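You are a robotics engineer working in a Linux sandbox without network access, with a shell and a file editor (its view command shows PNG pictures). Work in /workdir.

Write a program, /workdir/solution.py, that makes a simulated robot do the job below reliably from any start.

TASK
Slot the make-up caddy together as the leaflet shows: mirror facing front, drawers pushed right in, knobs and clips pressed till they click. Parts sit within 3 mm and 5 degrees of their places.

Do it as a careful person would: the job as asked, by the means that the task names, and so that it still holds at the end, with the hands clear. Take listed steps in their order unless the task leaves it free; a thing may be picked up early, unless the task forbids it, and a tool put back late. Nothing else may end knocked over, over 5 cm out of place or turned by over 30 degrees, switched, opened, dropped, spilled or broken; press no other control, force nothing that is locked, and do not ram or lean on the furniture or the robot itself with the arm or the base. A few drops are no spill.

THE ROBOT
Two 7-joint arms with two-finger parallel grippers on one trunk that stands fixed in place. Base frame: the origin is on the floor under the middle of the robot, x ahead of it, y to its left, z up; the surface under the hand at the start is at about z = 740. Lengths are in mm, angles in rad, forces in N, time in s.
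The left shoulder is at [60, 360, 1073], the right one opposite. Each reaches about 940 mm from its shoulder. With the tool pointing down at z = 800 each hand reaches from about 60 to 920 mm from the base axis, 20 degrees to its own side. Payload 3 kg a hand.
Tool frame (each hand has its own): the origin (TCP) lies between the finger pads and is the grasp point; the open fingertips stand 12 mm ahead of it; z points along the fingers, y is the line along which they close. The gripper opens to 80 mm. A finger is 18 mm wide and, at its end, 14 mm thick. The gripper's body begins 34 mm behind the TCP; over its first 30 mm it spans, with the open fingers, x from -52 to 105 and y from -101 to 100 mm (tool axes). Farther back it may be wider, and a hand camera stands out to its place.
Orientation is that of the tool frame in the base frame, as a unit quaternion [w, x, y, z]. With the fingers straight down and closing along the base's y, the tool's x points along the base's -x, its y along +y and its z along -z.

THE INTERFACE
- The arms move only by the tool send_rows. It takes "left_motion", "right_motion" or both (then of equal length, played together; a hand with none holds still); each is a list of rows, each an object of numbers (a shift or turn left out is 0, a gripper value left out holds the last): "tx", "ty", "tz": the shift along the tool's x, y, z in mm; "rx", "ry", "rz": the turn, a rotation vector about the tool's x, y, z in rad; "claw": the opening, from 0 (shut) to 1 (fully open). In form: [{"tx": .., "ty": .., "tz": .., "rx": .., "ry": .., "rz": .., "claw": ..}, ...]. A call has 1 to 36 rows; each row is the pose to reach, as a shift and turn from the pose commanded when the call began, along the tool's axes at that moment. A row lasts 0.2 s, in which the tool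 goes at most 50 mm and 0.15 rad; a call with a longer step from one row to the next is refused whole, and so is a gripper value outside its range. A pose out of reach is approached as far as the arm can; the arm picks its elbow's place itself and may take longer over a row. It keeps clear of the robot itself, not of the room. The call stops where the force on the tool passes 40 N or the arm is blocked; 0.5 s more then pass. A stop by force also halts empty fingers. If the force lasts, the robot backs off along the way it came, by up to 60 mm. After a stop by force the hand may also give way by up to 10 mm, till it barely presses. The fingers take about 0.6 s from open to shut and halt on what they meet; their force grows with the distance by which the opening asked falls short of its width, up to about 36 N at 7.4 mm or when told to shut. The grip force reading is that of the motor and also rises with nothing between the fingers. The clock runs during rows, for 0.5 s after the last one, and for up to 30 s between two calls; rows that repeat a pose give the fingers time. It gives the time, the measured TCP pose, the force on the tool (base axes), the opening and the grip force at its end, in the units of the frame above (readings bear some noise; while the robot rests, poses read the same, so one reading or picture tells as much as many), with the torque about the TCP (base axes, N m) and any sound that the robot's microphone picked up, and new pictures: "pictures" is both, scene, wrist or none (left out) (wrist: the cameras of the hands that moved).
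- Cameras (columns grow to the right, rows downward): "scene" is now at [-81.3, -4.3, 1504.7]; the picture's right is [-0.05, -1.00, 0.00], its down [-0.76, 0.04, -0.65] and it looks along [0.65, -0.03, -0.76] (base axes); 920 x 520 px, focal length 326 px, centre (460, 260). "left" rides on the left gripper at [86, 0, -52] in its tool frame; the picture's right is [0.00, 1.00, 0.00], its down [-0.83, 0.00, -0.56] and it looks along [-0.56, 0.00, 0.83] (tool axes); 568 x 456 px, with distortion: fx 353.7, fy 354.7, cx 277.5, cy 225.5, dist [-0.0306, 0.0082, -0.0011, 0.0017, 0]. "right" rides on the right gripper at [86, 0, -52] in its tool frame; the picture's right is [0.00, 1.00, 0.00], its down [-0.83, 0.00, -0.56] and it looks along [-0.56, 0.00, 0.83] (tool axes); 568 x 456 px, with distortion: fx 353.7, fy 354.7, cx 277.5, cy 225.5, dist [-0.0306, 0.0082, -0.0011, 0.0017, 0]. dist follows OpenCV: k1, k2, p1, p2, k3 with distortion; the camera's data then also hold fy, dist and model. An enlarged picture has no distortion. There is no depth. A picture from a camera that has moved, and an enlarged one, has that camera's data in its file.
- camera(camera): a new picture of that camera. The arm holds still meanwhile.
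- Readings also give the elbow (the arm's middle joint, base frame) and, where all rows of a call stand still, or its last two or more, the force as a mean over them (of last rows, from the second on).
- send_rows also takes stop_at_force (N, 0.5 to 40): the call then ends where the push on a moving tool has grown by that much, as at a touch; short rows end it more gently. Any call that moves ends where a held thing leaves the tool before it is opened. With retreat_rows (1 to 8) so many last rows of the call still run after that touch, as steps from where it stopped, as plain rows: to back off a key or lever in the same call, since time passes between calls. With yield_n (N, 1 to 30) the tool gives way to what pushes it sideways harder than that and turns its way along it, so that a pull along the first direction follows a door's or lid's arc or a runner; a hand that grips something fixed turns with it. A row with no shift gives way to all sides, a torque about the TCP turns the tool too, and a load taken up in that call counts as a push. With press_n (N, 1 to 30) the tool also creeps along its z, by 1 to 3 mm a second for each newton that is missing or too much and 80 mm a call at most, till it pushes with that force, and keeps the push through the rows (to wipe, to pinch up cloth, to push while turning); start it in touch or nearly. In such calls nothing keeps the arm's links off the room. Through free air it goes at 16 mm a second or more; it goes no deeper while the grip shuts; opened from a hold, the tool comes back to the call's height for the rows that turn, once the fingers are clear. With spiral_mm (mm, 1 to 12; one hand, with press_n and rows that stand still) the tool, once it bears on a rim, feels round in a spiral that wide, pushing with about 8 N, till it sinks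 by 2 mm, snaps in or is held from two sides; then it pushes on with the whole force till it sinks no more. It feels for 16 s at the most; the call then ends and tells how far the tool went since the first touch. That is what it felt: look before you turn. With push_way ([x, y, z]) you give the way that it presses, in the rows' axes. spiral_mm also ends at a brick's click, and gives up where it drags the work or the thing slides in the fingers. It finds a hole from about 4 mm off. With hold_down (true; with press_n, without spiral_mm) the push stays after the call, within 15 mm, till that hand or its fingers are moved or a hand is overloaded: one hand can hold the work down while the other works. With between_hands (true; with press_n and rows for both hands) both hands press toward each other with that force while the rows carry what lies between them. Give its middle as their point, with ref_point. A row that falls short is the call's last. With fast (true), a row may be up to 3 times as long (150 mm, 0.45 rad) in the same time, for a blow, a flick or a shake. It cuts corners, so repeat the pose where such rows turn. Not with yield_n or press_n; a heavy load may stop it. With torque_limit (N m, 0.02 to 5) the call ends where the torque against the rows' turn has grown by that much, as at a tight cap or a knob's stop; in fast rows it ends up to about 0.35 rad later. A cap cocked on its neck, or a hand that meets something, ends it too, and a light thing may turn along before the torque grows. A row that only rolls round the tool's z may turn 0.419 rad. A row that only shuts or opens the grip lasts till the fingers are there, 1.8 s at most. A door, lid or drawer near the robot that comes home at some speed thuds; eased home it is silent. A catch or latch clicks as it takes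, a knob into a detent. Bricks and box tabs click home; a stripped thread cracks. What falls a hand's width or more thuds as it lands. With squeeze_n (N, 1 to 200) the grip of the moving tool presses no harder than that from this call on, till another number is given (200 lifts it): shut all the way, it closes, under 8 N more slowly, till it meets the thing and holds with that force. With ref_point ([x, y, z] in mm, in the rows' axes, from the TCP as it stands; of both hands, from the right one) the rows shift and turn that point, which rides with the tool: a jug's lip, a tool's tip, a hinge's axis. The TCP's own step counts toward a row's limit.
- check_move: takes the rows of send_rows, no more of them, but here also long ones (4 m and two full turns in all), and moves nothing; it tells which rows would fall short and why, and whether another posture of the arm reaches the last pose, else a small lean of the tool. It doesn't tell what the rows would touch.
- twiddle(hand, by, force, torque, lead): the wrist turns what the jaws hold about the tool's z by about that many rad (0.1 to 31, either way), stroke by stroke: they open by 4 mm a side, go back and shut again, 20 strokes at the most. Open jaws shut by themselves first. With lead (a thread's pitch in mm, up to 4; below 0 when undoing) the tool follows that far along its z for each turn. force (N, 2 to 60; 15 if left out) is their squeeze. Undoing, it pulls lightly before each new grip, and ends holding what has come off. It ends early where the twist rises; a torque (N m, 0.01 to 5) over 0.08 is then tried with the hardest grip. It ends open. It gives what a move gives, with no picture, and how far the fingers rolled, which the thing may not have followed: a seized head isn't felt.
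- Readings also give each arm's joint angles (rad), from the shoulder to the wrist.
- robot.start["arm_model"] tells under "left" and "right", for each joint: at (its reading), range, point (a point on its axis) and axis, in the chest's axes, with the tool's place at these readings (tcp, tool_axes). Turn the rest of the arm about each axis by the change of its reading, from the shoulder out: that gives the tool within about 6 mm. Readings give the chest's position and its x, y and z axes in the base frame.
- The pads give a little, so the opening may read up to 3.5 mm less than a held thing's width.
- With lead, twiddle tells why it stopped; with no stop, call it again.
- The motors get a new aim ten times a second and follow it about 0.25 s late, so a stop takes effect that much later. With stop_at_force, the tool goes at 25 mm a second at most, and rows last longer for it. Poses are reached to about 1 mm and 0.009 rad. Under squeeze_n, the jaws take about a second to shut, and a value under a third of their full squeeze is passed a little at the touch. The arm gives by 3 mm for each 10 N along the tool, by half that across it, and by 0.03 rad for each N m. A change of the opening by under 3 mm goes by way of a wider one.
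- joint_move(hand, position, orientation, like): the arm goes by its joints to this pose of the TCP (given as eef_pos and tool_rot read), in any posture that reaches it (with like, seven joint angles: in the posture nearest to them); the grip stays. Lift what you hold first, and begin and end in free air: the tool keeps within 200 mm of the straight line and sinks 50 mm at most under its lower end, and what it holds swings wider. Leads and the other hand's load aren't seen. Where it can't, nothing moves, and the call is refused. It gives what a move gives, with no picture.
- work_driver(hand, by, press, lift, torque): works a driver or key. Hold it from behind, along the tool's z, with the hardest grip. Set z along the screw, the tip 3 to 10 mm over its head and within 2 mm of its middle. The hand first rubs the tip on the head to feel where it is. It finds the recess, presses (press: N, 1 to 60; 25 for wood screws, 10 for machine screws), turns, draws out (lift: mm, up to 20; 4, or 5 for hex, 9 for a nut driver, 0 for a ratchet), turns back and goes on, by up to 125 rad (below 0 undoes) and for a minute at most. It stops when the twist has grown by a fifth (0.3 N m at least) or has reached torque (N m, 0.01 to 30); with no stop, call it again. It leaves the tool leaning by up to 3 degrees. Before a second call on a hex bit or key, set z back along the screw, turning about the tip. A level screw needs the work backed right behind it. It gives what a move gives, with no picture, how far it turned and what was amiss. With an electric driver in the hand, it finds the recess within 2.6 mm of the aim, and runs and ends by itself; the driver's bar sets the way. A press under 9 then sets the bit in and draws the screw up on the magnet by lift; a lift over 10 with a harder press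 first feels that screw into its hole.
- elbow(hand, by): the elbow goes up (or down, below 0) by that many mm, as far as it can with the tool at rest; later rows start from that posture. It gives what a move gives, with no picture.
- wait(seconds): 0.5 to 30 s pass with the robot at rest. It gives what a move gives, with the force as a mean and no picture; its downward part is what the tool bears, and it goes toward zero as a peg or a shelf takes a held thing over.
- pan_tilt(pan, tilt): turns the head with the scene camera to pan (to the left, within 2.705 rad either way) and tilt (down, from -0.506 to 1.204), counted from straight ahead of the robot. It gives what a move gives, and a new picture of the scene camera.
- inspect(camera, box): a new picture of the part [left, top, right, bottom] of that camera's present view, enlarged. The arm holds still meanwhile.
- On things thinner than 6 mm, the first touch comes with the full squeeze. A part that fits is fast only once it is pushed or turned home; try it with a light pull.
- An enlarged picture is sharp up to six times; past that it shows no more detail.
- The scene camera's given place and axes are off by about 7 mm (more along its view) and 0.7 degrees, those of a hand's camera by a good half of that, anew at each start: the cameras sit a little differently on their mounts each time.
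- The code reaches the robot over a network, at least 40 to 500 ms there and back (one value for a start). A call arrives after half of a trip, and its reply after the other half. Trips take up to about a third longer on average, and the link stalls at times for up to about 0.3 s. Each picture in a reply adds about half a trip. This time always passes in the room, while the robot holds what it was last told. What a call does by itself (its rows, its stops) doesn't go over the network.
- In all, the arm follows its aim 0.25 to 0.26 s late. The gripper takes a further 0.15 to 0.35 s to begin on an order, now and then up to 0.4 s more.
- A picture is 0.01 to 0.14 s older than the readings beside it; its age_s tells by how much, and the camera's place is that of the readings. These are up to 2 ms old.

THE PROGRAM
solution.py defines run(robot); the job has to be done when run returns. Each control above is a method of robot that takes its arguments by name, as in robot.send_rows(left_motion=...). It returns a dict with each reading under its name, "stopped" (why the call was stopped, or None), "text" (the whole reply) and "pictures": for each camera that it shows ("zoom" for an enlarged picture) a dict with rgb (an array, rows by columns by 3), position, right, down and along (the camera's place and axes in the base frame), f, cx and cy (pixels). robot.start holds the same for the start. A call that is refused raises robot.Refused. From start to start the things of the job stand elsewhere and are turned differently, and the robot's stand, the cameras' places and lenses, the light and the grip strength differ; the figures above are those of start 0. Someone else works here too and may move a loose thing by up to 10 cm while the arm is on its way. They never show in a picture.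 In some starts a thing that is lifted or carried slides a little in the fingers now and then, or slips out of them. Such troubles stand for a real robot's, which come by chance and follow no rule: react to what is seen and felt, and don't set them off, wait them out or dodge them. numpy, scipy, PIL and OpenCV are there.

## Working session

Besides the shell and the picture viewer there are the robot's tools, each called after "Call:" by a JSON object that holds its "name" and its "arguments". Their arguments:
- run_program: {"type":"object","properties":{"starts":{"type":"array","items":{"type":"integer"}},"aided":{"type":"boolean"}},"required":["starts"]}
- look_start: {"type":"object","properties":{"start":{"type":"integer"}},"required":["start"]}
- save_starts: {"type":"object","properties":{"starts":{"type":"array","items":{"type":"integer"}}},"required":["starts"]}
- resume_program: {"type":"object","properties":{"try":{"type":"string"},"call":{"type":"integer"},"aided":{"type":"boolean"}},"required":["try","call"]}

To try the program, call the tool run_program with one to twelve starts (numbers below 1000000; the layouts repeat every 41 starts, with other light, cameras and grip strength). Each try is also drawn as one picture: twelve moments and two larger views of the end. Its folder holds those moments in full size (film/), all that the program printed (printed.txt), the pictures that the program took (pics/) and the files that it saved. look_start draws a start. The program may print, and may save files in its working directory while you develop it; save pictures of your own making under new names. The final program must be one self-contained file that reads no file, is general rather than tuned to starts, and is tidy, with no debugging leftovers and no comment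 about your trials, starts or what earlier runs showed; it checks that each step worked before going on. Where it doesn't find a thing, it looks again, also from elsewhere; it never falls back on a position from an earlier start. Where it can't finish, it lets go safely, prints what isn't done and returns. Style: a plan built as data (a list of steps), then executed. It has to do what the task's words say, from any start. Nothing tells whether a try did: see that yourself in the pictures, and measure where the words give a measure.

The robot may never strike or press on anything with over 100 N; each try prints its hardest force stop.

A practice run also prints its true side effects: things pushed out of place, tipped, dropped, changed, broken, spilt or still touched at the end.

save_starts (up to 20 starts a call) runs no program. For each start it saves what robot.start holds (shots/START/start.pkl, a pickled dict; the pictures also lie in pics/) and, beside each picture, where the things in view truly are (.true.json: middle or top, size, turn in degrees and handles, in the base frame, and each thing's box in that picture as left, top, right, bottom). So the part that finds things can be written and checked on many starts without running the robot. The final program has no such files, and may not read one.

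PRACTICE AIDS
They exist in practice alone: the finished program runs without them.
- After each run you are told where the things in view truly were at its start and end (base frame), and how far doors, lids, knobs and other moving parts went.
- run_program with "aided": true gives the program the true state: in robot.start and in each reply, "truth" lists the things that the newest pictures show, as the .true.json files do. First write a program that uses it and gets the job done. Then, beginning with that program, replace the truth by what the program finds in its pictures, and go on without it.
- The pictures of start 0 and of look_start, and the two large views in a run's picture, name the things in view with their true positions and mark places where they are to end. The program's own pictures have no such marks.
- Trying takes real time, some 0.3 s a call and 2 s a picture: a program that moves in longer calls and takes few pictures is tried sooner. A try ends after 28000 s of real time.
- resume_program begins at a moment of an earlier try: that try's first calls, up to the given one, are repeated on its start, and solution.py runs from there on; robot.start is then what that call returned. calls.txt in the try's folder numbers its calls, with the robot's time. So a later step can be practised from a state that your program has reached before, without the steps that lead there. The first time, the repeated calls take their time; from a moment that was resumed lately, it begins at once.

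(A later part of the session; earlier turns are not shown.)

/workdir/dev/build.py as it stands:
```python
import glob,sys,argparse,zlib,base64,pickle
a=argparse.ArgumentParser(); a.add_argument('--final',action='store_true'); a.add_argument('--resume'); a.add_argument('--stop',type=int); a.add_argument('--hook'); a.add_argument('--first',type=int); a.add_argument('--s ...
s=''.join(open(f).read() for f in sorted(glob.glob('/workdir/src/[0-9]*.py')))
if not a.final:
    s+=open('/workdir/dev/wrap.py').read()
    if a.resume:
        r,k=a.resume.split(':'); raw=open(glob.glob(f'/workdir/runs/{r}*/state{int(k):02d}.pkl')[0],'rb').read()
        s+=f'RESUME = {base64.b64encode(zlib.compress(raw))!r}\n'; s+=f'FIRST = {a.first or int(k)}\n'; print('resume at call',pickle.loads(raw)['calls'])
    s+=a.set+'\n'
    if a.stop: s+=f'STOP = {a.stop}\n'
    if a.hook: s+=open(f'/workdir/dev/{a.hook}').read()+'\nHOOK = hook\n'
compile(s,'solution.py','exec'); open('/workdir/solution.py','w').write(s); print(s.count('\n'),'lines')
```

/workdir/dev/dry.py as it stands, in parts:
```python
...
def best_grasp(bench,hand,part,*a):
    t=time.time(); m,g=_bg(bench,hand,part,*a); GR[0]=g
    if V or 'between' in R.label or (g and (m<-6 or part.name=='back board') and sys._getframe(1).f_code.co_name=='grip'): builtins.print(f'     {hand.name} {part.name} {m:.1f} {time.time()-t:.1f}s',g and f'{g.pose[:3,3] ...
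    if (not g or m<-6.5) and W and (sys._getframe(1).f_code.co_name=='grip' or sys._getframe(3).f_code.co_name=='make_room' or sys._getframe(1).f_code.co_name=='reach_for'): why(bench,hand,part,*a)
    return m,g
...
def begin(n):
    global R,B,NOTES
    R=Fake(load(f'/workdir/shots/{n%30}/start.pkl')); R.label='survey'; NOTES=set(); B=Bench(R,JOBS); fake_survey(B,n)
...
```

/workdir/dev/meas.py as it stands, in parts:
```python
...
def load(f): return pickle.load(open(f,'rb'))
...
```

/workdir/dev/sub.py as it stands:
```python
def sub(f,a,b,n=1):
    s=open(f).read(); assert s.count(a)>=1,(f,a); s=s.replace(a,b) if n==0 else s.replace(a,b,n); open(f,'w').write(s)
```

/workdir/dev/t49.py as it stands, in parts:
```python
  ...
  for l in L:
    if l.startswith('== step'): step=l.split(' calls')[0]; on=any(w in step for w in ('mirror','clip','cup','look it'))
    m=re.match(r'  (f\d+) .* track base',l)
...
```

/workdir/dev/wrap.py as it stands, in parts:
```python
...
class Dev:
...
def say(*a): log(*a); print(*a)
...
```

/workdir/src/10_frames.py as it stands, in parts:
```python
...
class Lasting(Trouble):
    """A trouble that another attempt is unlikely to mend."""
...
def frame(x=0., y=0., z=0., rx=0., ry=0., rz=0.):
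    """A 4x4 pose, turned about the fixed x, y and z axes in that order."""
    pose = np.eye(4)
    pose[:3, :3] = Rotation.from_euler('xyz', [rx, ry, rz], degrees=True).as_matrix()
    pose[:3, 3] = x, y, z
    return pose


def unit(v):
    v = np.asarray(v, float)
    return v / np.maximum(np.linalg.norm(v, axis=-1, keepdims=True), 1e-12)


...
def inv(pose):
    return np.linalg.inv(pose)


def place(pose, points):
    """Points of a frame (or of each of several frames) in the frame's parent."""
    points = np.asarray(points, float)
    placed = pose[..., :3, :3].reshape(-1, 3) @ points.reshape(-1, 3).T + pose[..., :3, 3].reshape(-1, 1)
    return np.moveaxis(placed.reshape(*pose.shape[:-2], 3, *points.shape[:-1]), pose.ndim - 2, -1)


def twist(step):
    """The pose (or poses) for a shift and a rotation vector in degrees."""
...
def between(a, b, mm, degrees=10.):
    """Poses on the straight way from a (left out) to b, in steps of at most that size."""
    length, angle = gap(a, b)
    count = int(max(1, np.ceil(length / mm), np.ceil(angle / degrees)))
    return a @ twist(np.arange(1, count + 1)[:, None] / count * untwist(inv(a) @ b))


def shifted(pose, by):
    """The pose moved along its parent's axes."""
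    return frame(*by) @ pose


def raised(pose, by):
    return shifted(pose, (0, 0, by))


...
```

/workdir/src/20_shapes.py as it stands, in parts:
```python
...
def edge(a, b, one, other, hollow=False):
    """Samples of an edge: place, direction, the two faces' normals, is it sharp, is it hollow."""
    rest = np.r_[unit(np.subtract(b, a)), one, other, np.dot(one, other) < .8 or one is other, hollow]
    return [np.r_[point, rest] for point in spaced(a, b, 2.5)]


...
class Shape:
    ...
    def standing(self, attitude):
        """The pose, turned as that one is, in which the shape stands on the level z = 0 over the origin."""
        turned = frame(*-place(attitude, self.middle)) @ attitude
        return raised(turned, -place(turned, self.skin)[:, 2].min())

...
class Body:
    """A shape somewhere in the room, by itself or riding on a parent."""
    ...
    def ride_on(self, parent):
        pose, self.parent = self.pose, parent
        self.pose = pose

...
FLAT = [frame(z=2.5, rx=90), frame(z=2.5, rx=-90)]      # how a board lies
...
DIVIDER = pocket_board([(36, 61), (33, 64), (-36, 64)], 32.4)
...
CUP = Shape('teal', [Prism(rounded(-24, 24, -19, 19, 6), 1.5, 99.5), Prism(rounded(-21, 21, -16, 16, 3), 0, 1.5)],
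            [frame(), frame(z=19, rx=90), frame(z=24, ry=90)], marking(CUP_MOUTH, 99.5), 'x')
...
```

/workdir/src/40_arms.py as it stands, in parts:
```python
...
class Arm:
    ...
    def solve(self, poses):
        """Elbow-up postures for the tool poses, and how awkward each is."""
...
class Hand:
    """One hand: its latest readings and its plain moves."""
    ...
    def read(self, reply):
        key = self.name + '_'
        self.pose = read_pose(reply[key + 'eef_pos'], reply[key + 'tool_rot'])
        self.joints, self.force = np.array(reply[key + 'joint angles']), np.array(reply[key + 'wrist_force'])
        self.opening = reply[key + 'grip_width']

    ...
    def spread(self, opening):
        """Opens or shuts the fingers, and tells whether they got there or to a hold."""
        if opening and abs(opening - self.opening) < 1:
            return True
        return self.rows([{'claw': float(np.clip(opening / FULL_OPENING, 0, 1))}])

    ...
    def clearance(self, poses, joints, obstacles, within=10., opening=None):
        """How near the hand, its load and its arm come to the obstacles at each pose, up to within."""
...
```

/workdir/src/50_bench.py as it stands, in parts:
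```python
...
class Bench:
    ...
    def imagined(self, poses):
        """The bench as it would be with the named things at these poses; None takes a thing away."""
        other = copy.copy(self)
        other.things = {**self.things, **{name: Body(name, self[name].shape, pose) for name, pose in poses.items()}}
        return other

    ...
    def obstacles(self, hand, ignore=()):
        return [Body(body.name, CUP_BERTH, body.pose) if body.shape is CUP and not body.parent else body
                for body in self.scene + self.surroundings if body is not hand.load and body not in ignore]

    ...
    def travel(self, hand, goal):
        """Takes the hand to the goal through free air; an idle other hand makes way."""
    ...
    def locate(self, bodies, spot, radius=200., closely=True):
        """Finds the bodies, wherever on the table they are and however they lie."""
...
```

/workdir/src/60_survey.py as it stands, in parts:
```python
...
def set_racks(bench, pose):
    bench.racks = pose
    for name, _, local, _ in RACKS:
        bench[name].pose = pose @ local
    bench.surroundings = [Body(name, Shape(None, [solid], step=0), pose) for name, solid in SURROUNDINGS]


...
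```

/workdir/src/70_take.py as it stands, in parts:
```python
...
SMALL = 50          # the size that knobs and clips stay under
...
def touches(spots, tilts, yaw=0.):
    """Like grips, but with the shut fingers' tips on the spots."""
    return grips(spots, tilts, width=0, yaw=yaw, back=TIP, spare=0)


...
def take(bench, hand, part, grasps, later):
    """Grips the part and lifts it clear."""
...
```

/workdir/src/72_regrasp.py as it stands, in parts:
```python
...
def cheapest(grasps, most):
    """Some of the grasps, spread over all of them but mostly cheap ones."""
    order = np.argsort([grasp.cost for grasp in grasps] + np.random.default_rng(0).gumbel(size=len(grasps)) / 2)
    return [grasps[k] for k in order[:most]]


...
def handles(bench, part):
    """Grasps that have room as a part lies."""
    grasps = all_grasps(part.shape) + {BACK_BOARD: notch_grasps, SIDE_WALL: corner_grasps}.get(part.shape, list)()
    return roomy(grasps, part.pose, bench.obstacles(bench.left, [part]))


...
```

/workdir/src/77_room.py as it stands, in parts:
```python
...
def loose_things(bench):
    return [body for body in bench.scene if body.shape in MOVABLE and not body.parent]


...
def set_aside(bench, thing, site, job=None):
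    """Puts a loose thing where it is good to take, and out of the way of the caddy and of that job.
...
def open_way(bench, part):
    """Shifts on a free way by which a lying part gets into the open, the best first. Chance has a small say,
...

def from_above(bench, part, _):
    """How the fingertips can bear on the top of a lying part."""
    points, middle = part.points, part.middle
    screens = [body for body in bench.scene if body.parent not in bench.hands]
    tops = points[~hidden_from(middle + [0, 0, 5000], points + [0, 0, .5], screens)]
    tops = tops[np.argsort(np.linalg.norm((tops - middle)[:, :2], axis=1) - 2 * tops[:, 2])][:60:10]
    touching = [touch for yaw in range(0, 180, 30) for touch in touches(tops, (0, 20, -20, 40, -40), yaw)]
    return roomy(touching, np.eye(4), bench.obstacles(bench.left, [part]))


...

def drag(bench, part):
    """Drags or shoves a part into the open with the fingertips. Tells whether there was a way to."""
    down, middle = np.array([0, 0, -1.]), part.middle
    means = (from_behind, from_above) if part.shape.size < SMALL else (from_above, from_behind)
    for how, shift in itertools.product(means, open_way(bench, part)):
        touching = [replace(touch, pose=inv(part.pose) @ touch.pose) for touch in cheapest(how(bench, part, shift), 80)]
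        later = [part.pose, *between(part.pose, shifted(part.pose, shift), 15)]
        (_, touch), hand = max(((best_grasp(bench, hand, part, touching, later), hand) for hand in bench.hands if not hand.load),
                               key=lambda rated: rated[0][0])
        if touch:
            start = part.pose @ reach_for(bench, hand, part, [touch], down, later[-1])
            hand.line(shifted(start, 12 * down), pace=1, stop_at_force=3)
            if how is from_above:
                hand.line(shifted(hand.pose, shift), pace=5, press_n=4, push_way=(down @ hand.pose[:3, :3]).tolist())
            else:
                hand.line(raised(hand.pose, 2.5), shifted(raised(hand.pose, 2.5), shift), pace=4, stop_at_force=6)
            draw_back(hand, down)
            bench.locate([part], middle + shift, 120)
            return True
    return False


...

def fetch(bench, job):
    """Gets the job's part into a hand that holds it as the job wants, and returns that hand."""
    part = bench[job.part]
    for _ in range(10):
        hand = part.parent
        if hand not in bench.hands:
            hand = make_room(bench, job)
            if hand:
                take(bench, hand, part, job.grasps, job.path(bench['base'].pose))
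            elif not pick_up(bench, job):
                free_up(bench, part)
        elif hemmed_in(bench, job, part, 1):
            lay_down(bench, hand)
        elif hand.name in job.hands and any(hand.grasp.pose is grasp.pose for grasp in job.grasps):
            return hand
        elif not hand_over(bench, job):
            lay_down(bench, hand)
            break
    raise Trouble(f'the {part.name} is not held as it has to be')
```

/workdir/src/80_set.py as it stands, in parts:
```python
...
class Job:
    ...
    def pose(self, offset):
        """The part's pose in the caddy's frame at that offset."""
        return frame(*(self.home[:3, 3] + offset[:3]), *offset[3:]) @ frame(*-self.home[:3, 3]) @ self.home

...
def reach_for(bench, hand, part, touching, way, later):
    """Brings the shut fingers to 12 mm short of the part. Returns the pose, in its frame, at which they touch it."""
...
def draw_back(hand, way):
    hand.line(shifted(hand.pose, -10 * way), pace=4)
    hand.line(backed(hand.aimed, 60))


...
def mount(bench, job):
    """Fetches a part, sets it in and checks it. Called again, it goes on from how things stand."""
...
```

```bash
cd /workdir; sed -i "s/on=any(w in step for w in ('mirror','clip','cup','look it'))/on=any(w in step for w in sys.argv[4:] or ('mirror','clip','cup','look it'))/" dev/t49.py; python dev/t49.py '038*' 21 25 cup; cp pics/strips.png pics/s1.png; python dev/t49.py '038*' 21 25 'look it'; python - <<'E'
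import cv2,numpy as np
a,b=cv2.imread('pics/s1.png'),cv2.imread('pics/strips.png'); c=cv2.imread('runs/038_start68/f117.jpg'); c=cv2.resize(c,(a.shape[1],c.shape[0]*a.shape[1]//c.shape[1]))
cv2.imwrite('pics/strips.png',np.vstack([a,b,c]))
E
cat > dev/t52.py <<'E'
import sys
sys.argv=['x']
exec(open('/workdir/dev/dry.py').read())
st=load('/workdir/runs/038_start68/state12.pkl')
for case in range(4):
    begin(27)
    B.things={nm:Body(nm,eval(s),l) for nm,s,l,p in st['things']}
    for nm,s,l,p in st['things']: B[nm].parent=B.things.get(p)
    set_racks(B,st['racks']); R.label='x'
    part=B['left divider']; part.parent=None; part.pose=twist([515.58,-65.82,754.4,-64.42,-76.57,76.03])
    if case: part.pose=B['base'].pose@frame(0,(-20,0,7)[case-1],rz=(5,180,270)[case-1])@DIVIDER.standing(FLAT[0])
    t=time.time(); W=open_way(B,part); builtins.print(case,part.middle,'ways',[w.round() for w in W],'above',len(from_above(B,part,None)))
    _l=Hand.line
    def line(h,*p,**k):
        if k.get('press_n'): builtins.print('   drag',h.name,place(inv(B['base'].pose),h.pose[:3,3]),h.pose[:3,2],h.pose[:3,0],p[-1][:3,3]-h.pose[:3,3])
        return _l(h,*p,**k)
    Hand.line=line
    builtins.print(drag(B,part),f'{time.time()-t:.0f}s'); Hand.line=_l
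E
python dev/t52.py
```

```text
4
4
0 [487.73 -70.54 754.3 ] ways [array([  -0., -120.,    0.])] above 0
False 1s
1 [487.08 -84.04 753.99] ways [array([  -0., -100.,    0.])] above 0
False 1s
2 [487.08 -64.04 753.99] ways [array([  -0., -125.,    0.])] above 1
False 1s
3 [487.08 -57.04 753.98] ways [array([  -0., -130.,    0.])] above 0
False 2s
```

View /workdir/pics/strips.png

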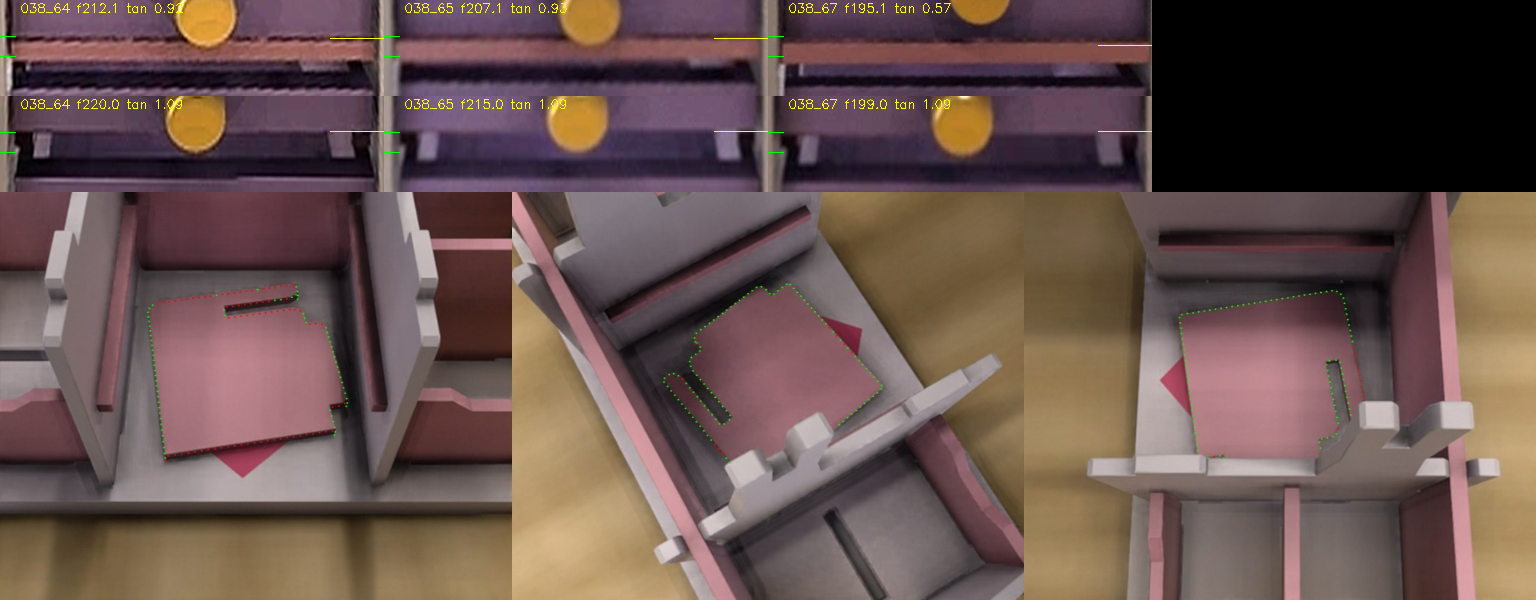

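```bash
cd /workdir; python - <<'E'
exec(open('/workdir/dev/sub.py').read())
sub('src/77_room.py','''def from_above(bench, part, _):
    """How the fingertips can bear on the top of a lying part."""''','''def from_above(bench, part, shift):
    """How the fingertips can bear on the top of a lying part: near its middle, or else near its leading edge."""''')
sub('src/77_room.py','''    tops = tops[np.argsort(np.linalg.norm((tops - middle)[:, :2], axis=1) - 2 * tops[:, 2])][:60:10]
    touching = [touch for yaw in range(0, 180, 30) for touch in touches(tops, (0, 20, -20, 40, -40), yaw)]
''','''    leading = middle + unit(shift) * ((points - middle) @ unit(shift)).max() * .65
    central, outer = (tops[np.argsort(np.linalg.norm((tops - spot)[:, :2], axis=1) - 2 * tops[:, 2])]
                      for spot in (middle, leading))
    touching = [touch for yaw in range(0, 180, 30) for touch in touches(central[:60:10], (0, 20, -20, 40, -40), yaw)]
    touching += [replace(touch, cost=touch.cost + 2)
                 for touch in touches(outer[:3] + [0, 0, 5], (50, 60), np.degrees(np.arctan2(shift[1], shift[0])))]
''')
E
python dev/t52.py
```

```text
Traceback (most recent call last):
  File "/workdir/dev/t52.py", line 12, in <module>
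    t=time.time(); W=open_way(B,part); builtins.print(case,part.middle,'ways',[w.round() for w in W],'above',len(from_above(B,part,None)))
                                                                                                                 ~~~~~~~~~~^^^^^^^^^^^^^
  File "/workdir/src/77_room.py", line 216, in from_above
    leading = middle + unit(shift) * ((points - middle) @ unit(shift)).max() * .65
                       ~~~~^^^^^^^
  File "/workdir/src/10_frames.py", line 49, in unit
    return v / np.maximum(np.linalg.norm(v, axis=-1, keepdims=True), 1e-12)
                          ~~~~~~~~~~~~~~^^^^^^^^^^^^^^^^^^^^^^^^^^^
numpy.exceptions.AxisError: axis -1 is out of bounds for array of dimension 0
```

```bash
cd /workdir; sed -i 's/from_above(B,part,None)/from_above(B,part,W[0])/' dev/t52.py; python dev/t52.py
```

```text
0 [487.73 -70.54 754.3 ] ways [array([  -0., -120.,    0.])] above 6
False 1s
1 [487.08 -84.04 753.99] ways [array([  -0., -100.,    0.])] above 6
False 1s
2 [487.08 -64.04 753.99] ways [array([  -0., -125.,    0.])] above 2
False 1s
3 [487.08 -57.04 753.98] ways [array([  -0., -130.,    0.])] above 0
False 2s
```

```bash
cd /workdir; cat >> dev/t52.py <<'E'
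    sh=W[0]; T=[replace(t,pose=inv(part.pose)@t.pose) for t in from_above(B,part,sh)]
    for f in (1,.5):
        later=[part.pose,*between(part.pose,shifted(part.pose,sh*f),15)]
        why(B,B.right,part,T[:4],later)
E
python dev/t52.py | cut -c1-200
```

```text
0 [487.73 -70.54 754.3 ] ways [array([  -0., -120.,    0.])] above 6
False 1s
      why left divider
        [-35.76 -15.9   31.85] z [ 0.75  0.65 -0.13] x [ 0.64 -0.76 -0.11] t0 l0 aw 0.9@3 upper drawer@8:-1.8 right post wall@2:-1.2 left post wall@2:-1.0
        [-39.76 -15.9   35.82] z [ 0.75  0.65 -0.13] x [ 0.64 -0.76 -0.11] t0 l0 aw 0.9@3 upper drawer@9:-1.8 left post wall@2:1.2 right post wall@2:1.2
        [-37.05 -14.05  32.08] z [ 0.85  0.5  -0.14] x [ 0.5  -0.86 -0.09] t0 l0 aw 0.9@3 upper drawer@11:-2.2
        [-41.05 -14.05  36.05] z [ 0.85  0.5  -0.14] x [ 0.5  -0.86 -0.09] t0 l0 aw 0.9@3 upper drawer@11:-2.2
      why left divider
        [-35.76 -15.9   31.85] z [ 0.75  0.65 -0.13] x [ 0.64 -0.76 -0.11] t0 l0 aw 0.9@3 right post wall@2:-1.2 left post wall@2:-1.0 upper drawer@7:-1.0
        [-39.76 -15.9   35.82] z [ 0.75  0.65 -0.13] x [ 0.64 -0.76 -0.11] t0 l0 aw 0.9@3 upper drawer@7:-1.5 left post wall@2:1.2 right post wall@2:1.2
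        [-37.05 -14.05  32.08] z [ 0.85  0.5  -0.14] x [ 0.5  -0.86 -0.09] t0 l0 aw 0.9@3 upper drawer@7:-1.8
        [-41.05 -14.05  36.05] z [ 0.85  0.5  -0.14] x [ 0.5  -0.86 -0.09] t0 l0 aw 0.9@3 upper drawer@7:-1.8
1 [487.08 -84.04 753.99] ways [array([  -0., -100.,    0.])] above 6
False 1s
      why left divider
        [-2.87 15.85 63.99] z [ 0.07 -0.64 -0.76] x [ 0.06  0.77 -0.64] t0 l0 aw 0.9@3 upper drawer@8:-1.5
        [-2.87 15.85 60.02] z [ 0.07 -0.64 -0.76] x [ 0.06  0.77 -0.64] t0 l0 aw 0.9@3 upper drawer@8:-1.8
        [-2.99 14.   65.29] z [ 0.08 -0.5  -0.86] x [ 0.04  0.87 -0.5 ] t0 l0 aw 0.9@3 upper drawer@10:-2.0
        [-2.99 14.   61.31] z [ 0.08 -0.5  -0.86] x [ 0.04  0.87 -0.5 ] t0 l0 aw 0.9@3 upper drawer@9:-2.2
      why left divider
        [-2.87 15.85 60.02] z [ 0.07 -0.64 -0.76] x [ 0.06  0.77 -0.64] t0 l0 aw 0.9@3 upper drawer@7:-1.5
        [-2.99 14.   61.31] z [ 0.08 -0.5  -0.86] x [ 0.04  0.87 -0.5 ] t0 l0 aw 0.9@3 upper drawer@7:-1.5
        [-2.87 15.85 63.99] z [ 0.07 -0.64 -0.76] x [ 0.06  0.77 -0.64] t0 l0 aw 0.9@3 upper drawer@7:-1.8
        [-2.99 14.   65.29] z [ 0.08 -0.5  -0.86] x [ 0.04  0.87 -0.5 ] t0 l0 aw 0.9@3 upper drawer@7:-1.8
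2 [487.08 -64.04 753.99] ways [array([  -0., -125.,    0.])] above 2
False 1s
      why left divider
        [ 2.   14.   -8.83] z [-0.   -0.5   0.87] x [0.   0.87 0.5 ] t0 l0 aw 0.9@3 upper drawer@8:-1.8 left post wall@2:-1.2 right post wall@2:-0.0
        [-5.99 15.5  10.37] z [-0. -1.  0.] x [ 1. -0. -0.] t0 l0 aw 2.7@12 back board@5:-2.2 left post wall@4:-2.2 right post wall@7:-1.9 right divider@2:-1.6
      why left divider
        [ 2.   14.   -8.83] z [-0.   -0.5   0.87] x [0.   0.87 0.5 ] t0 l0 aw 0.9@3 upper drawer@8:-1.8 left post wall@2:-1.2 right post wall@2:-0.0
        [-5.99 15.5  10.37] z [-0. -1.  0.] x [ 1. -0. -0.] t0 l0 aw 1.7@8 back board@5:-2.4 left post wall@6:-2.2 right post wall@7:-1.9 right divider@2:-1.6
3 [487.08 -57.04 753.98] ways [array([  -0., -130.,    0.])] above 0
False 2s
      why left divider
      why left divider
```

```bash
cd /workdir; python - <<'E'
exec(open('/workdir/dev/sub.py').read())
s=open('src/77_room.py').read()
a=s.index('def drag(bench, part):'); b=s.index('def fetch(bench, job):')
s=s[:a]+'''def way_to_drag(bench, part):
    """A hand, a means, a touch and a shift by which the fingertips can get a part into the open; or None."""
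    means = (from_behind, from_above) if part.shape.size < SMALL else (from_above, from_behind)
    for how, shift in itertools.product(means, open_way(bench, part)):
        touching = [replace(touch, pose=inv(part.pose) @ touch.pose) for touch in cheapest(how(bench, part, shift), 80)]
        later = [part.pose, *between(part.pose, shifted(part.pose, shift), 15)]
        (_, touch), hand = max(((best_grasp(bench, hand, part, touching, later), hand) for hand in bench.hands if not hand.load),
                               key=lambda rated: rated[0][0])
        if touch:
            return hand, how, touch, shift
    return None


def drag(bench, part):
    """Drags or shoves a part into the open with the fingertips. Tells whether there was a way to."""
    found, down, middle = way_to_drag(bench, part), np.array([0, 0, -1.]), part.middle
    if found:
        hand, how, touch, shift = found
        start = part.pose @ reach_for(bench, hand, part, [touch], down, shifted(part.pose, shift))
        hand.line(shifted(start, 12 * down), pace=1, stop_at_force=3)
        if how is from_above:
            hand.line(shifted(hand.pose, shift), pace=5, press_n=4, push_way=(down @ hand.pose[:3, :3]).tolist())
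        else:
            hand.line(raised(hand.pose, 2.5), shifted(raised(hand.pose, 2.5), shift), pace=4, stop_at_force=6)
        draw_back(hand, down)
        bench.locate([part], middle + shift, 120)
    return bool(found)


def free_up(bench, part):
    """Makes room for the fingers round a part: takes a loose thing away from it, or drags it into the open."""
    def within(distance):
        return [body for body in loose_things(bench) if body is not part
                and np.linalg.norm(body.middle - part.middle) < part.shape.size / 2 + distance]

    def move_one(bodies):
        return any(set_aside(bench, body, bench['base'].pose) for body in bodies)

    if not (move_one(body for body in within(130) if body.shape is CUP or handles(bench.imagined({body.name: None}), part))
            or drag(bench, part)
            or move_one(body for body in within(280) if way_to_drag(bench.imagined({body.name: None}), part))
            or move_one(within(130))):
        raise Lasting(f'the {part.name} lies where the fingers do not get at it')


'''+s[b:]
s=s.replace("(50, 60), np.degrees","(50, 60, 70), np.degrees").replace(".max() * .65",".max() * .7")
open('src/77_room.py','w').write(s)
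t=open('dev/t52.py').read()
t=t[:t.index("    builtins.print(drag(B,part)")]+'''    try:
        for _ in range(2): free_up(B,part)
    except Trouble as e: builtins.print(e)
    builtins.print(f'{time.time()-t:.0f}s'); Hand.line=_l
'''
open('dev/t52.py','w').write(t)
E
python dev/t52.py | cut -c1-200
cat > dev/h_bay.py <<'E'
def hook(bench):
    part = bench['left divider']; job = bench.jobs[part.name]; h = bench.left
    if not getattr(Dev, 'hooked', 0):
        Dev.hooked = 1
        take(bench, h, part, job.grasps, [part.pose])
        goal = bench['base'].pose @ frame(0, Dev.dice.uniform(18, 30), 12, rx=25) @ frame(rz=180) @ inv(part.local)
        for up in range(0, 160, 10):
            g = raised(goal, up); q, aw = h.arm.solve(g)
            if np.isfinite(aw[0]) and h.clearance(g[None], q, bench.obstacles(h), 5)[0] > 2: break
        bench.travel(h, raised(g, 60)); h.line(g, pace=5); say('let fall from', up)
        h.load = None; h.spread(30); h.line(raised(g, 60)); part.ride_on(None); bench.locate([part], bench['base'].middle)
        say('lies at', place(inv(bench['base'].pose), part.middle), part.pose[2, 1])
    mount(bench, job)
E
python dev/build.py --stop 9 --hook h_bay.py --set "CAP = 900; KEEP_GOING = False"
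```

```text
0 [487.73 -70.54 754.3 ] ways [array([  -0., -120.,    0.])] above 6
the left divider lies where the fingers do not get at it
4s
1 [487.08 -84.04 753.99] ways [array([  -0., -100.,    0.])] above 6
the left divider lies where the fingers do not get at it
4s
2 [487.08 -64.04 753.99] ways [array([  -0., -125.,    0.])] above 4
the left divider lies where the fingers do not get at it
3s
3 [487.08 -57.04 753.98] ways [array([  -0., -130.,    0.])] above 0
the left divider lies where the fingers do not get at it
7s
3063 lines
```

```bash
cd /workdir; cat >> dev/t52.py <<'E'
    L=[b for b in loose_things(B) if b is not part]
    builtins.print([(b.name,b.middle.round(),bool(way_to_drag(B.imagined({b.name:None}),part))) for b in L if 'drawer' in b.name], bool(way_to_drag(B.imagined({b.name:None for b in L}),part)))
    sh=W[0]; T=[replace(t,pose=inv(part.pose)@t.pose) for t in from_above(B,part,sh)]
    if case<1: why(B.imagined({b.name:None for b in L}),B.right,part,T,[part.pose,*between(part.pose,shifted(part.pose,sh),15)])
E
python dev/t52.py | cut -c1-200; sed -n 1,62p src/77_room.py
```

```text
0 [487.73 -70.54 754.3 ] ways [array([  -0., -120.,    0.])] above 6
the left divider lies where the fingers do not get at it
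4s
[('lower drawer', array([ 538., -442.,  758.]), False), ('upper drawer', array([ 499., -299.,  758.]), False)] False
      why left divider
        [-37.05 -14.05  32.08] z [ 0.85  0.5  -0.14] x [ 0.5  -0.86 -0.09] t0 l0 aw 0.9@3 
        [-41.05 -14.05  36.05] z [ 0.85  0.5  -0.14] x [ 0.5  -0.86 -0.09] t0 l0 aw 0.9@3 
        [-41.05 -14.05  40.02] z [ 0.85  0.5  -0.14] x [ 0.5  -0.86 -0.09] t0 l0 aw 0.9@3 
        [-39.76 -15.9   39.8 ] z [ 0.75  0.65 -0.13] x [ 0.64 -0.76 -0.11] t0 l0 aw 0.9@3 left post wall@2:1.8 right post wall@2:1.8
        [-39.76 -15.9   35.82] z [ 0.75  0.65 -0.13] x [ 0.64 -0.76 -0.11] t0 l0 aw 0.9@3 left post wall@2:1.2 right post wall@2:1.2
        [-35.76 -15.9   31.85] z [ 0.75  0.65 -0.13] x [ 0.64 -0.76 -0.11] t0 l0 aw 0.9@3 right post wall@2:-1.2 left post wall@2:-1.0
1 [487.08 -84.04 753.99] ways [array([  -0., -100.,    0.])] above 6
the left divider lies where the fingers do not get at it
4s
[('lower drawer', array([ 538., -442.,  758.]), False), ('upper drawer', array([ 499., -299.,  758.]), False)] False
2 [487.08 -64.04 753.99] ways [array([  -0., -125.,    0.])] above 4
the left divider lies where the fingers do not get at it
3s
[('lower drawer', array([ 538., -442.,  758.]), False), ('upper drawer', array([ 499., -299.,  758.]), False)] False
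3 [487.08 -57.04 753.98] ways [array([  -0., -130.,    0.])] above 0
the left divider lies where the fingers do not get at it
7s
[('lower drawer', array([ 538., -442.,  758.]), False), ('upper drawer', array([ 499., -299.,  758.]), False)] False


# ---------------------------------------------------------------------- making room

ALL_ROUND = range(0, 360, 15)
TURNS = (0, 45, -45, 90, -90, 135, -135, 180)
KNOB_GRASPS = (grips([(0, 0, 14)], (54, 35), 14, yaw=90, back=6, turns=ALL_ROUND)
               + grips([(0, 0, 13)], (66, 56, 80), 14, yaw=90, back=9, turns=(90, 270)))
CLIP_GRASPS = grips([(0, 0, 16)], (0, 15, -15, 30, -30), 25, yaw=90, turns=(0, 180))
FRONT_LANE = Shape(None, [block(-90, 90, -230, -64, -12, 50)], step=0)      # where the drawers are lined up
REAR_LANE = Shape(None, [block(-100, 100, 64, 250, 50, 100)], step=0)       # where a hand backs the caddy

FITTINGS = (KNOB, CLIP, CUP)
MOVABLE = (*FITTINGS, DRAWER)


def loose_things(bench):
    return [body for body in bench.scene if body.shape in MOVABLE and not body.parent]


def upset(shape, pose):
    """Whether a thing has to be turned over before it can be set in."""
    return pose[2, 2] < (-.9 if shape is KNOB else .9)


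def ways_to_move(bench, thing):
    """Grasps for moving a loose thing, each set with its pose over a spot as it is let go, and as it then lies."""
    spot, level = frame(*thing.middle[:2], min(thing.points[:, 2])), bench.racks[2, 3]
    if upset(thing.shape, thing.pose) and thing.shape is KNOB:
        yield (grips([(0, 0, .5)], (145, 135, 157), 12, yaw=90, back=8, turns=ALL_ROUND),
               frame(z=8, rx=108) @ frame(z=-14.5), frame(y=14.5, z=6.5, ry=88, rz=-90))
    elif upset(thing.shape, thing.pose):
        possible = handles(bench, thing)
        for rest in map(thing.shape.standing, (np.eye(4), frame(rx=90), frame(rx=-90))):
            if rest[2, 2] > thing.pose[2, 2] + .1:
                yield cheapest(roomy(possible, raised(spot @ rest, level - spot[2, 3]), bench.surroundings[:1]), 40), rest, rest
        return
    if thing.shape is CUP:
        grasps = grips([(0, 0, 96)], (0, 20, -20), 38) + grips([(0, 0, 96)], (0, 20, -20), 48, yaw=90)
    elif thing.shape is DRAWER:
        grasps = (grips([(43.25, 0, 31), (-43.25, 0, 31)], (0, 20, -20), 3.5, yaw=90)
                  + grips([(0, 48.25, 31)], (0, 20, -20), 3.5))
    else:
        grasps = []
        for yaw in range(0, 180, 15):
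            width = np.ptp(place(inv(spot @ frame(rz=yaw)), thing.points)[:, 1])
            height = max(np.ptp(thing.points[:, 2]) * (thing.pose[2, 3] > level + 20), 15)
            spots = [place(frame(rz=yaw), (aside, 0, height)) for aside in (0, 3, -3)]
            for grasp in grips(spots, (0, 15, -15, 30, -30), width, yaw):
                pose = raised(grasp.pose, 5 * np.linalg.norm(grasp.pose[:2, 2]))
                grasps.append(replace(grasp, pose=inv(thing.pose) @ spot @ pose, cost=grasp.cost + width / 8 - 1.5,
                                      leeway=width - 8))
    yield grasps, inv(spot) @ thing.pose, inv(spot) @ thing.pose


def hemmed_in(bench, job, part, margin):
    """Whether the part is a drawer that would come that near to a loose thing as it is lined up."""
    first, second, *_ = job.path(bench['base'].pose)
    poses = np.array([first, *between(first, second, 6)])
    loose = [body for body in loose_things(bench) if body.name != part.name]
    return part.shape is DRAWER and room_for(DRAWER.skin, poses, loose, 10).min() < margin
```

```bash
cd /workdir; python - <<'E'
exec(open('/workdir/dev/sub.py').read())
sub('src/77_room.py','''    for how, shift in itertools.product(means, open_way(bench, part)):
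''','''    shifts = open_way(bench, part)
    for how, shift in [(how, shift * share) for share in (1, .4) for how in means for shift in shifts]:
''')
E
python dev/t52.py | grep -v "aw 0\|why" | cut -c1-200; python dev/build.py --stop 9 --hook h_bay.py --set "CAP = 900; KEEP_GOING = False"
```

```text
0 [487.73 -70.54 754.3 ] ways [array([  -0., -120.,    0.])] above 6
   drag right [ -4.14 -47.71  10.82] [ 0.    0.77 -0.64] [0.   0.64 0.77] [  0. -48.   0.]
   drag right [ -4.14 -47.71  10.82] [ 0.    0.77 -0.64] [0.   0.64 0.77] [  0. -48.   0.]
3s
[('lower drawer', array([ 538., -442.,  758.]), True), ('upper drawer', array([ 499., -299.,  758.]), True)] True
1 [487.08 -84.04 753.99] ways [array([  -0., -100.,    0.])] above 6
   drag right [ -0.09 -51.9   10.68] [ 0.    0.77 -0.64] [0.   0.64 0.77] [  0. -40.   0.]
   drag right [ -0.09 -51.9   10.68] [ 0.    0.77 -0.64] [0.   0.64 0.77] [  0. -40.   0.]
3s
[('lower drawer', array([ 538., -442.,  758.]), True), ('upper drawer', array([ 499., -299.,  758.]), True)] True
2 [487.08 -64.04 753.99] ways [array([  -0., -125.,    0.])] above 4
     aside x : upper drawer [ 498.98 -298.95  758.15] -> [ 450.   -360.    758.25] True 1s
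   drag right [  2.   -41.05  10.29] [ 0.    0.87 -0.5 ] [0.   0.5  0.87] [  0. -58.   0.]
4s
[('lower drawer', array([ 538., -442.,  758.]), True), ('upper drawer', array([ 450., -360.,  758.]), True)] True
3 [487.08 -57.04 753.98] ways [array([  -0., -130.,    0.])] above 0
the left divider lies where the fingers do not get at it
10s
[('lower drawer', array([ 538., -442.,  758.]), False), ('upper drawer', array([ 499., -299.,  758.]), False)] False
3064 lines
```

Call:
{"name": "run_program", "arguments": {"starts": [68,69], "aided": true}}

```text
start 68: the program ran to its end; ended at 1779 s after 963 calls; force stops 0; side effects: none; picture: runs/039_start68/film.png
truly, at the start (base frame, mm): caddy base middle [452.0, -87.0, 746.0], turned 51.0 degrees; sloping side wall middle [578.0, 238.0, 792.0], turned -90.0 degrees; left post wall middle [578.0, 152.0, 830.0], turned -90.0 degrees; sloping side wall middle [578.0, 196.0, 792.0], turned -90.0 degrees; right post wall middle [578.0, 115.0, 830.0], turned -90.0 degrees; pocket front middle [701.0, 240.0, 772.0], turned 90.0 degrees; pocket divider middle [746.0, 240.0, 782.0], turned 90.0 degrees; pocket front middle [701.0, 144.0, 772.0], turned -90.0 degrees; pocket divider middle [746.0, 144.0, 782.0], turned -90.0 degrees; arched mirror middle [790.0, 192.0, 783.0], turned -90.0 degrees; long back board middle [793.0, -75.0, 788.0], turned -90.0 degrees; drawer shelf middle [726.0, -290.0, 758.0], turned -90.0 degrees; window board middle [730.0, -413.0, 758.0], turned -91.0 degrees; small drawer middle [499.0, -299.0, 759.0], turned -72.0 degrees; small drawer middle [538.0, -442.0, 759.0], turned -82.0 degrees; brush cup middle [594.0, 351.0, 790.0], turned -91.0 degrees
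truly, at the end (base frame, mm): caddy base middle [484.0, -76.0, 746.0], turned 1.0 degrees; sloping side wall middle [371.0, -77.0, 790.0], turned 1.0 degrees; left post wall middle [438.0, -76.0, 828.0], turned 1.0 degrees; sloping side wall middle [598.0, -74.0, 790.0], turned 1.0 degrees; right post wall middle [530.0, -75.0, 828.0], turned 1.0 degrees; pocket front middle [701.0, 240.0, 772.0], turned 90.0 degrees; pocket divider middle [485.0, -100.0, 754.0], turned 180.0 degrees; pocket front middle [701.0, 144.0, 772.0], turned -90.0 degrees; pocket divider middle [746.0, 144.0, 782.0], turned -90.0 degrees; arched mirror middle [790.0, 192.0, 783.0], turned -90.0 degrees; long back board middle [484.0, -28.0, 794.0], turned 1.0 degrees; drawer shelf middle [726.0, -290.0, 758.0], turned -90.0 degrees; window board middle [730.0, -413.0, 758.0], turned -91.0 degrees; small drawer middle [451.0, -359.0, 759.0], turned -72.0 degrees; small drawer middle [538.0, -442.0, 759.0], turned -82.0 degrees; brush cup middle [594.0, 351.0, 790.0], turned -91.0 degrees
right post wall: 0.8 mm and 0.2 degrees from its place
clear the site: the right clip slipped out of the fingers.
clear the site: the lower knob slipped out of the fingers.
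clear the site: the right clip slipped out of the fingers.
left post wall: 0.5 mm and 0.1 degrees from its place
right side wall: 0.4 mm and 0.4 degrees from its place
left side wall: 0.1 mm and 0.2 degrees from its place
back board: 0.8 mm and 0.2 degrees from its place
let fall from 120
lies at [  0.66 -18.88   1.75] -0.9999994766961917
hook: the left divider is not held as it has to be.
CAPPED at hook

start 69: the program ran to its end; ended at 886 s after 430 calls; force stops 0; side effects: none; picture: runs/039_start69/film.png
truly, at the start (base frame, mm): caddy base middle [480.0, -156.0, 746.0], turned -93.0 degrees; sloping side wall middle [578.0, 138.0, 792.0], turned -90.0 degrees; left post wall middle [578.0, 52.0, 830.0], turned -90.0 degrees; sloping side wall middle [578.0, 96.0, 792.0], turned -90.0 degrees; right post wall middle [578.0, 15.0, 830.0], turned -90.0 degrees; pocket front middle [701.0, 140.0, 772.0], turned 90.0 degrees; pocket divider middle [746.0, 140.0, 782.0], turned 90.0 degrees; pocket front middle [701.0, 44.0, 772.0], turned -90.0 degrees; pocket divider middle [746.0, 44.0, 782.0], turned -90.0 degrees; arched mirror middle [790.0, 92.0, 783.0], turned -90.0 degrees; long back board middle [793.0, -175.0, 788.0], turned -90.0 degrees; drawer shelf middle [726.0, -390.0, 758.0], turned -90.0 degrees; window board middle [726.0, -526.0, 758.0], turned -91.0 degrees; small drawer middle [495.0, -383.0, 759.0], turned -96.0 degrees; small drawer middle [507.0, -531.0, 759.0], turned -117.0 degrees; brush cup middle [625.0, 275.0, 790.0], turned 144.0 degrees
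truly, at the end (base frame, mm): caddy base middle [485.0, -96.0, 746.0], turned 0.0 degrees; sloping side wall middle [372.0, -95.0, 790.0], turned 0.0 degrees; left post wall middle [439.0, -96.0, 828.0], turned 0.0 degrees; sloping side wall middle [599.0, -97.0, 790.0], turned 0.0 degrees; right post wall middle [531.0, -97.0, 828.0], turned 0.0 degrees; pocket front middle [701.0, 140.0, 772.0], turned 90.0 degrees; pocket divider middle [490.0, -89.0, 754.0], turned -180.0 degrees; pocket front middle [701.0, 44.0, 772.0], turned -90.0 degrees; pocket divider middle [746.0, 44.0, 782.0], turned -90.0 degrees; arched mirror middle [790.0, 92.0, 783.0], turned -90.0 degrees; long back board middle [485.0, -49.0, 794.0], turned 0.0 degrees; drawer shelf middle [726.0, -390.0, 758.0], turned -90.0 degrees; window board middle [726.0, -526.0, 758.0], turned -91.0 degrees; small drawer middle [495.0, -383.0, 759.0], turned -96.0 degrees; small drawer middle [507.0, -531.0, 759.0], turned -117.0 degrees; brush cup middle [625.0, 275.0, 790.0], turned 144.0 degrees
right post wall: 0.3 mm and 0.2 degrees from its place
left post wall: 0.4 mm and 0.2 degrees from its place
right side wall: 0.5 mm and 0.1 degrees from its place
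left side wall: 0.5 mm and 0.2 degrees from its place
back board: 0.8 mm and 0.3 degrees from its place
let fall from 130
lies at [4.37 7.06 2.21] 0.9999883375986531
hook: the left divider lies where the fingers do not get at it.
hook: the left divider lies where the fingers do not get at it.
hook: the left divider lies where the fingers do not get at it.
Not done: hook.
```

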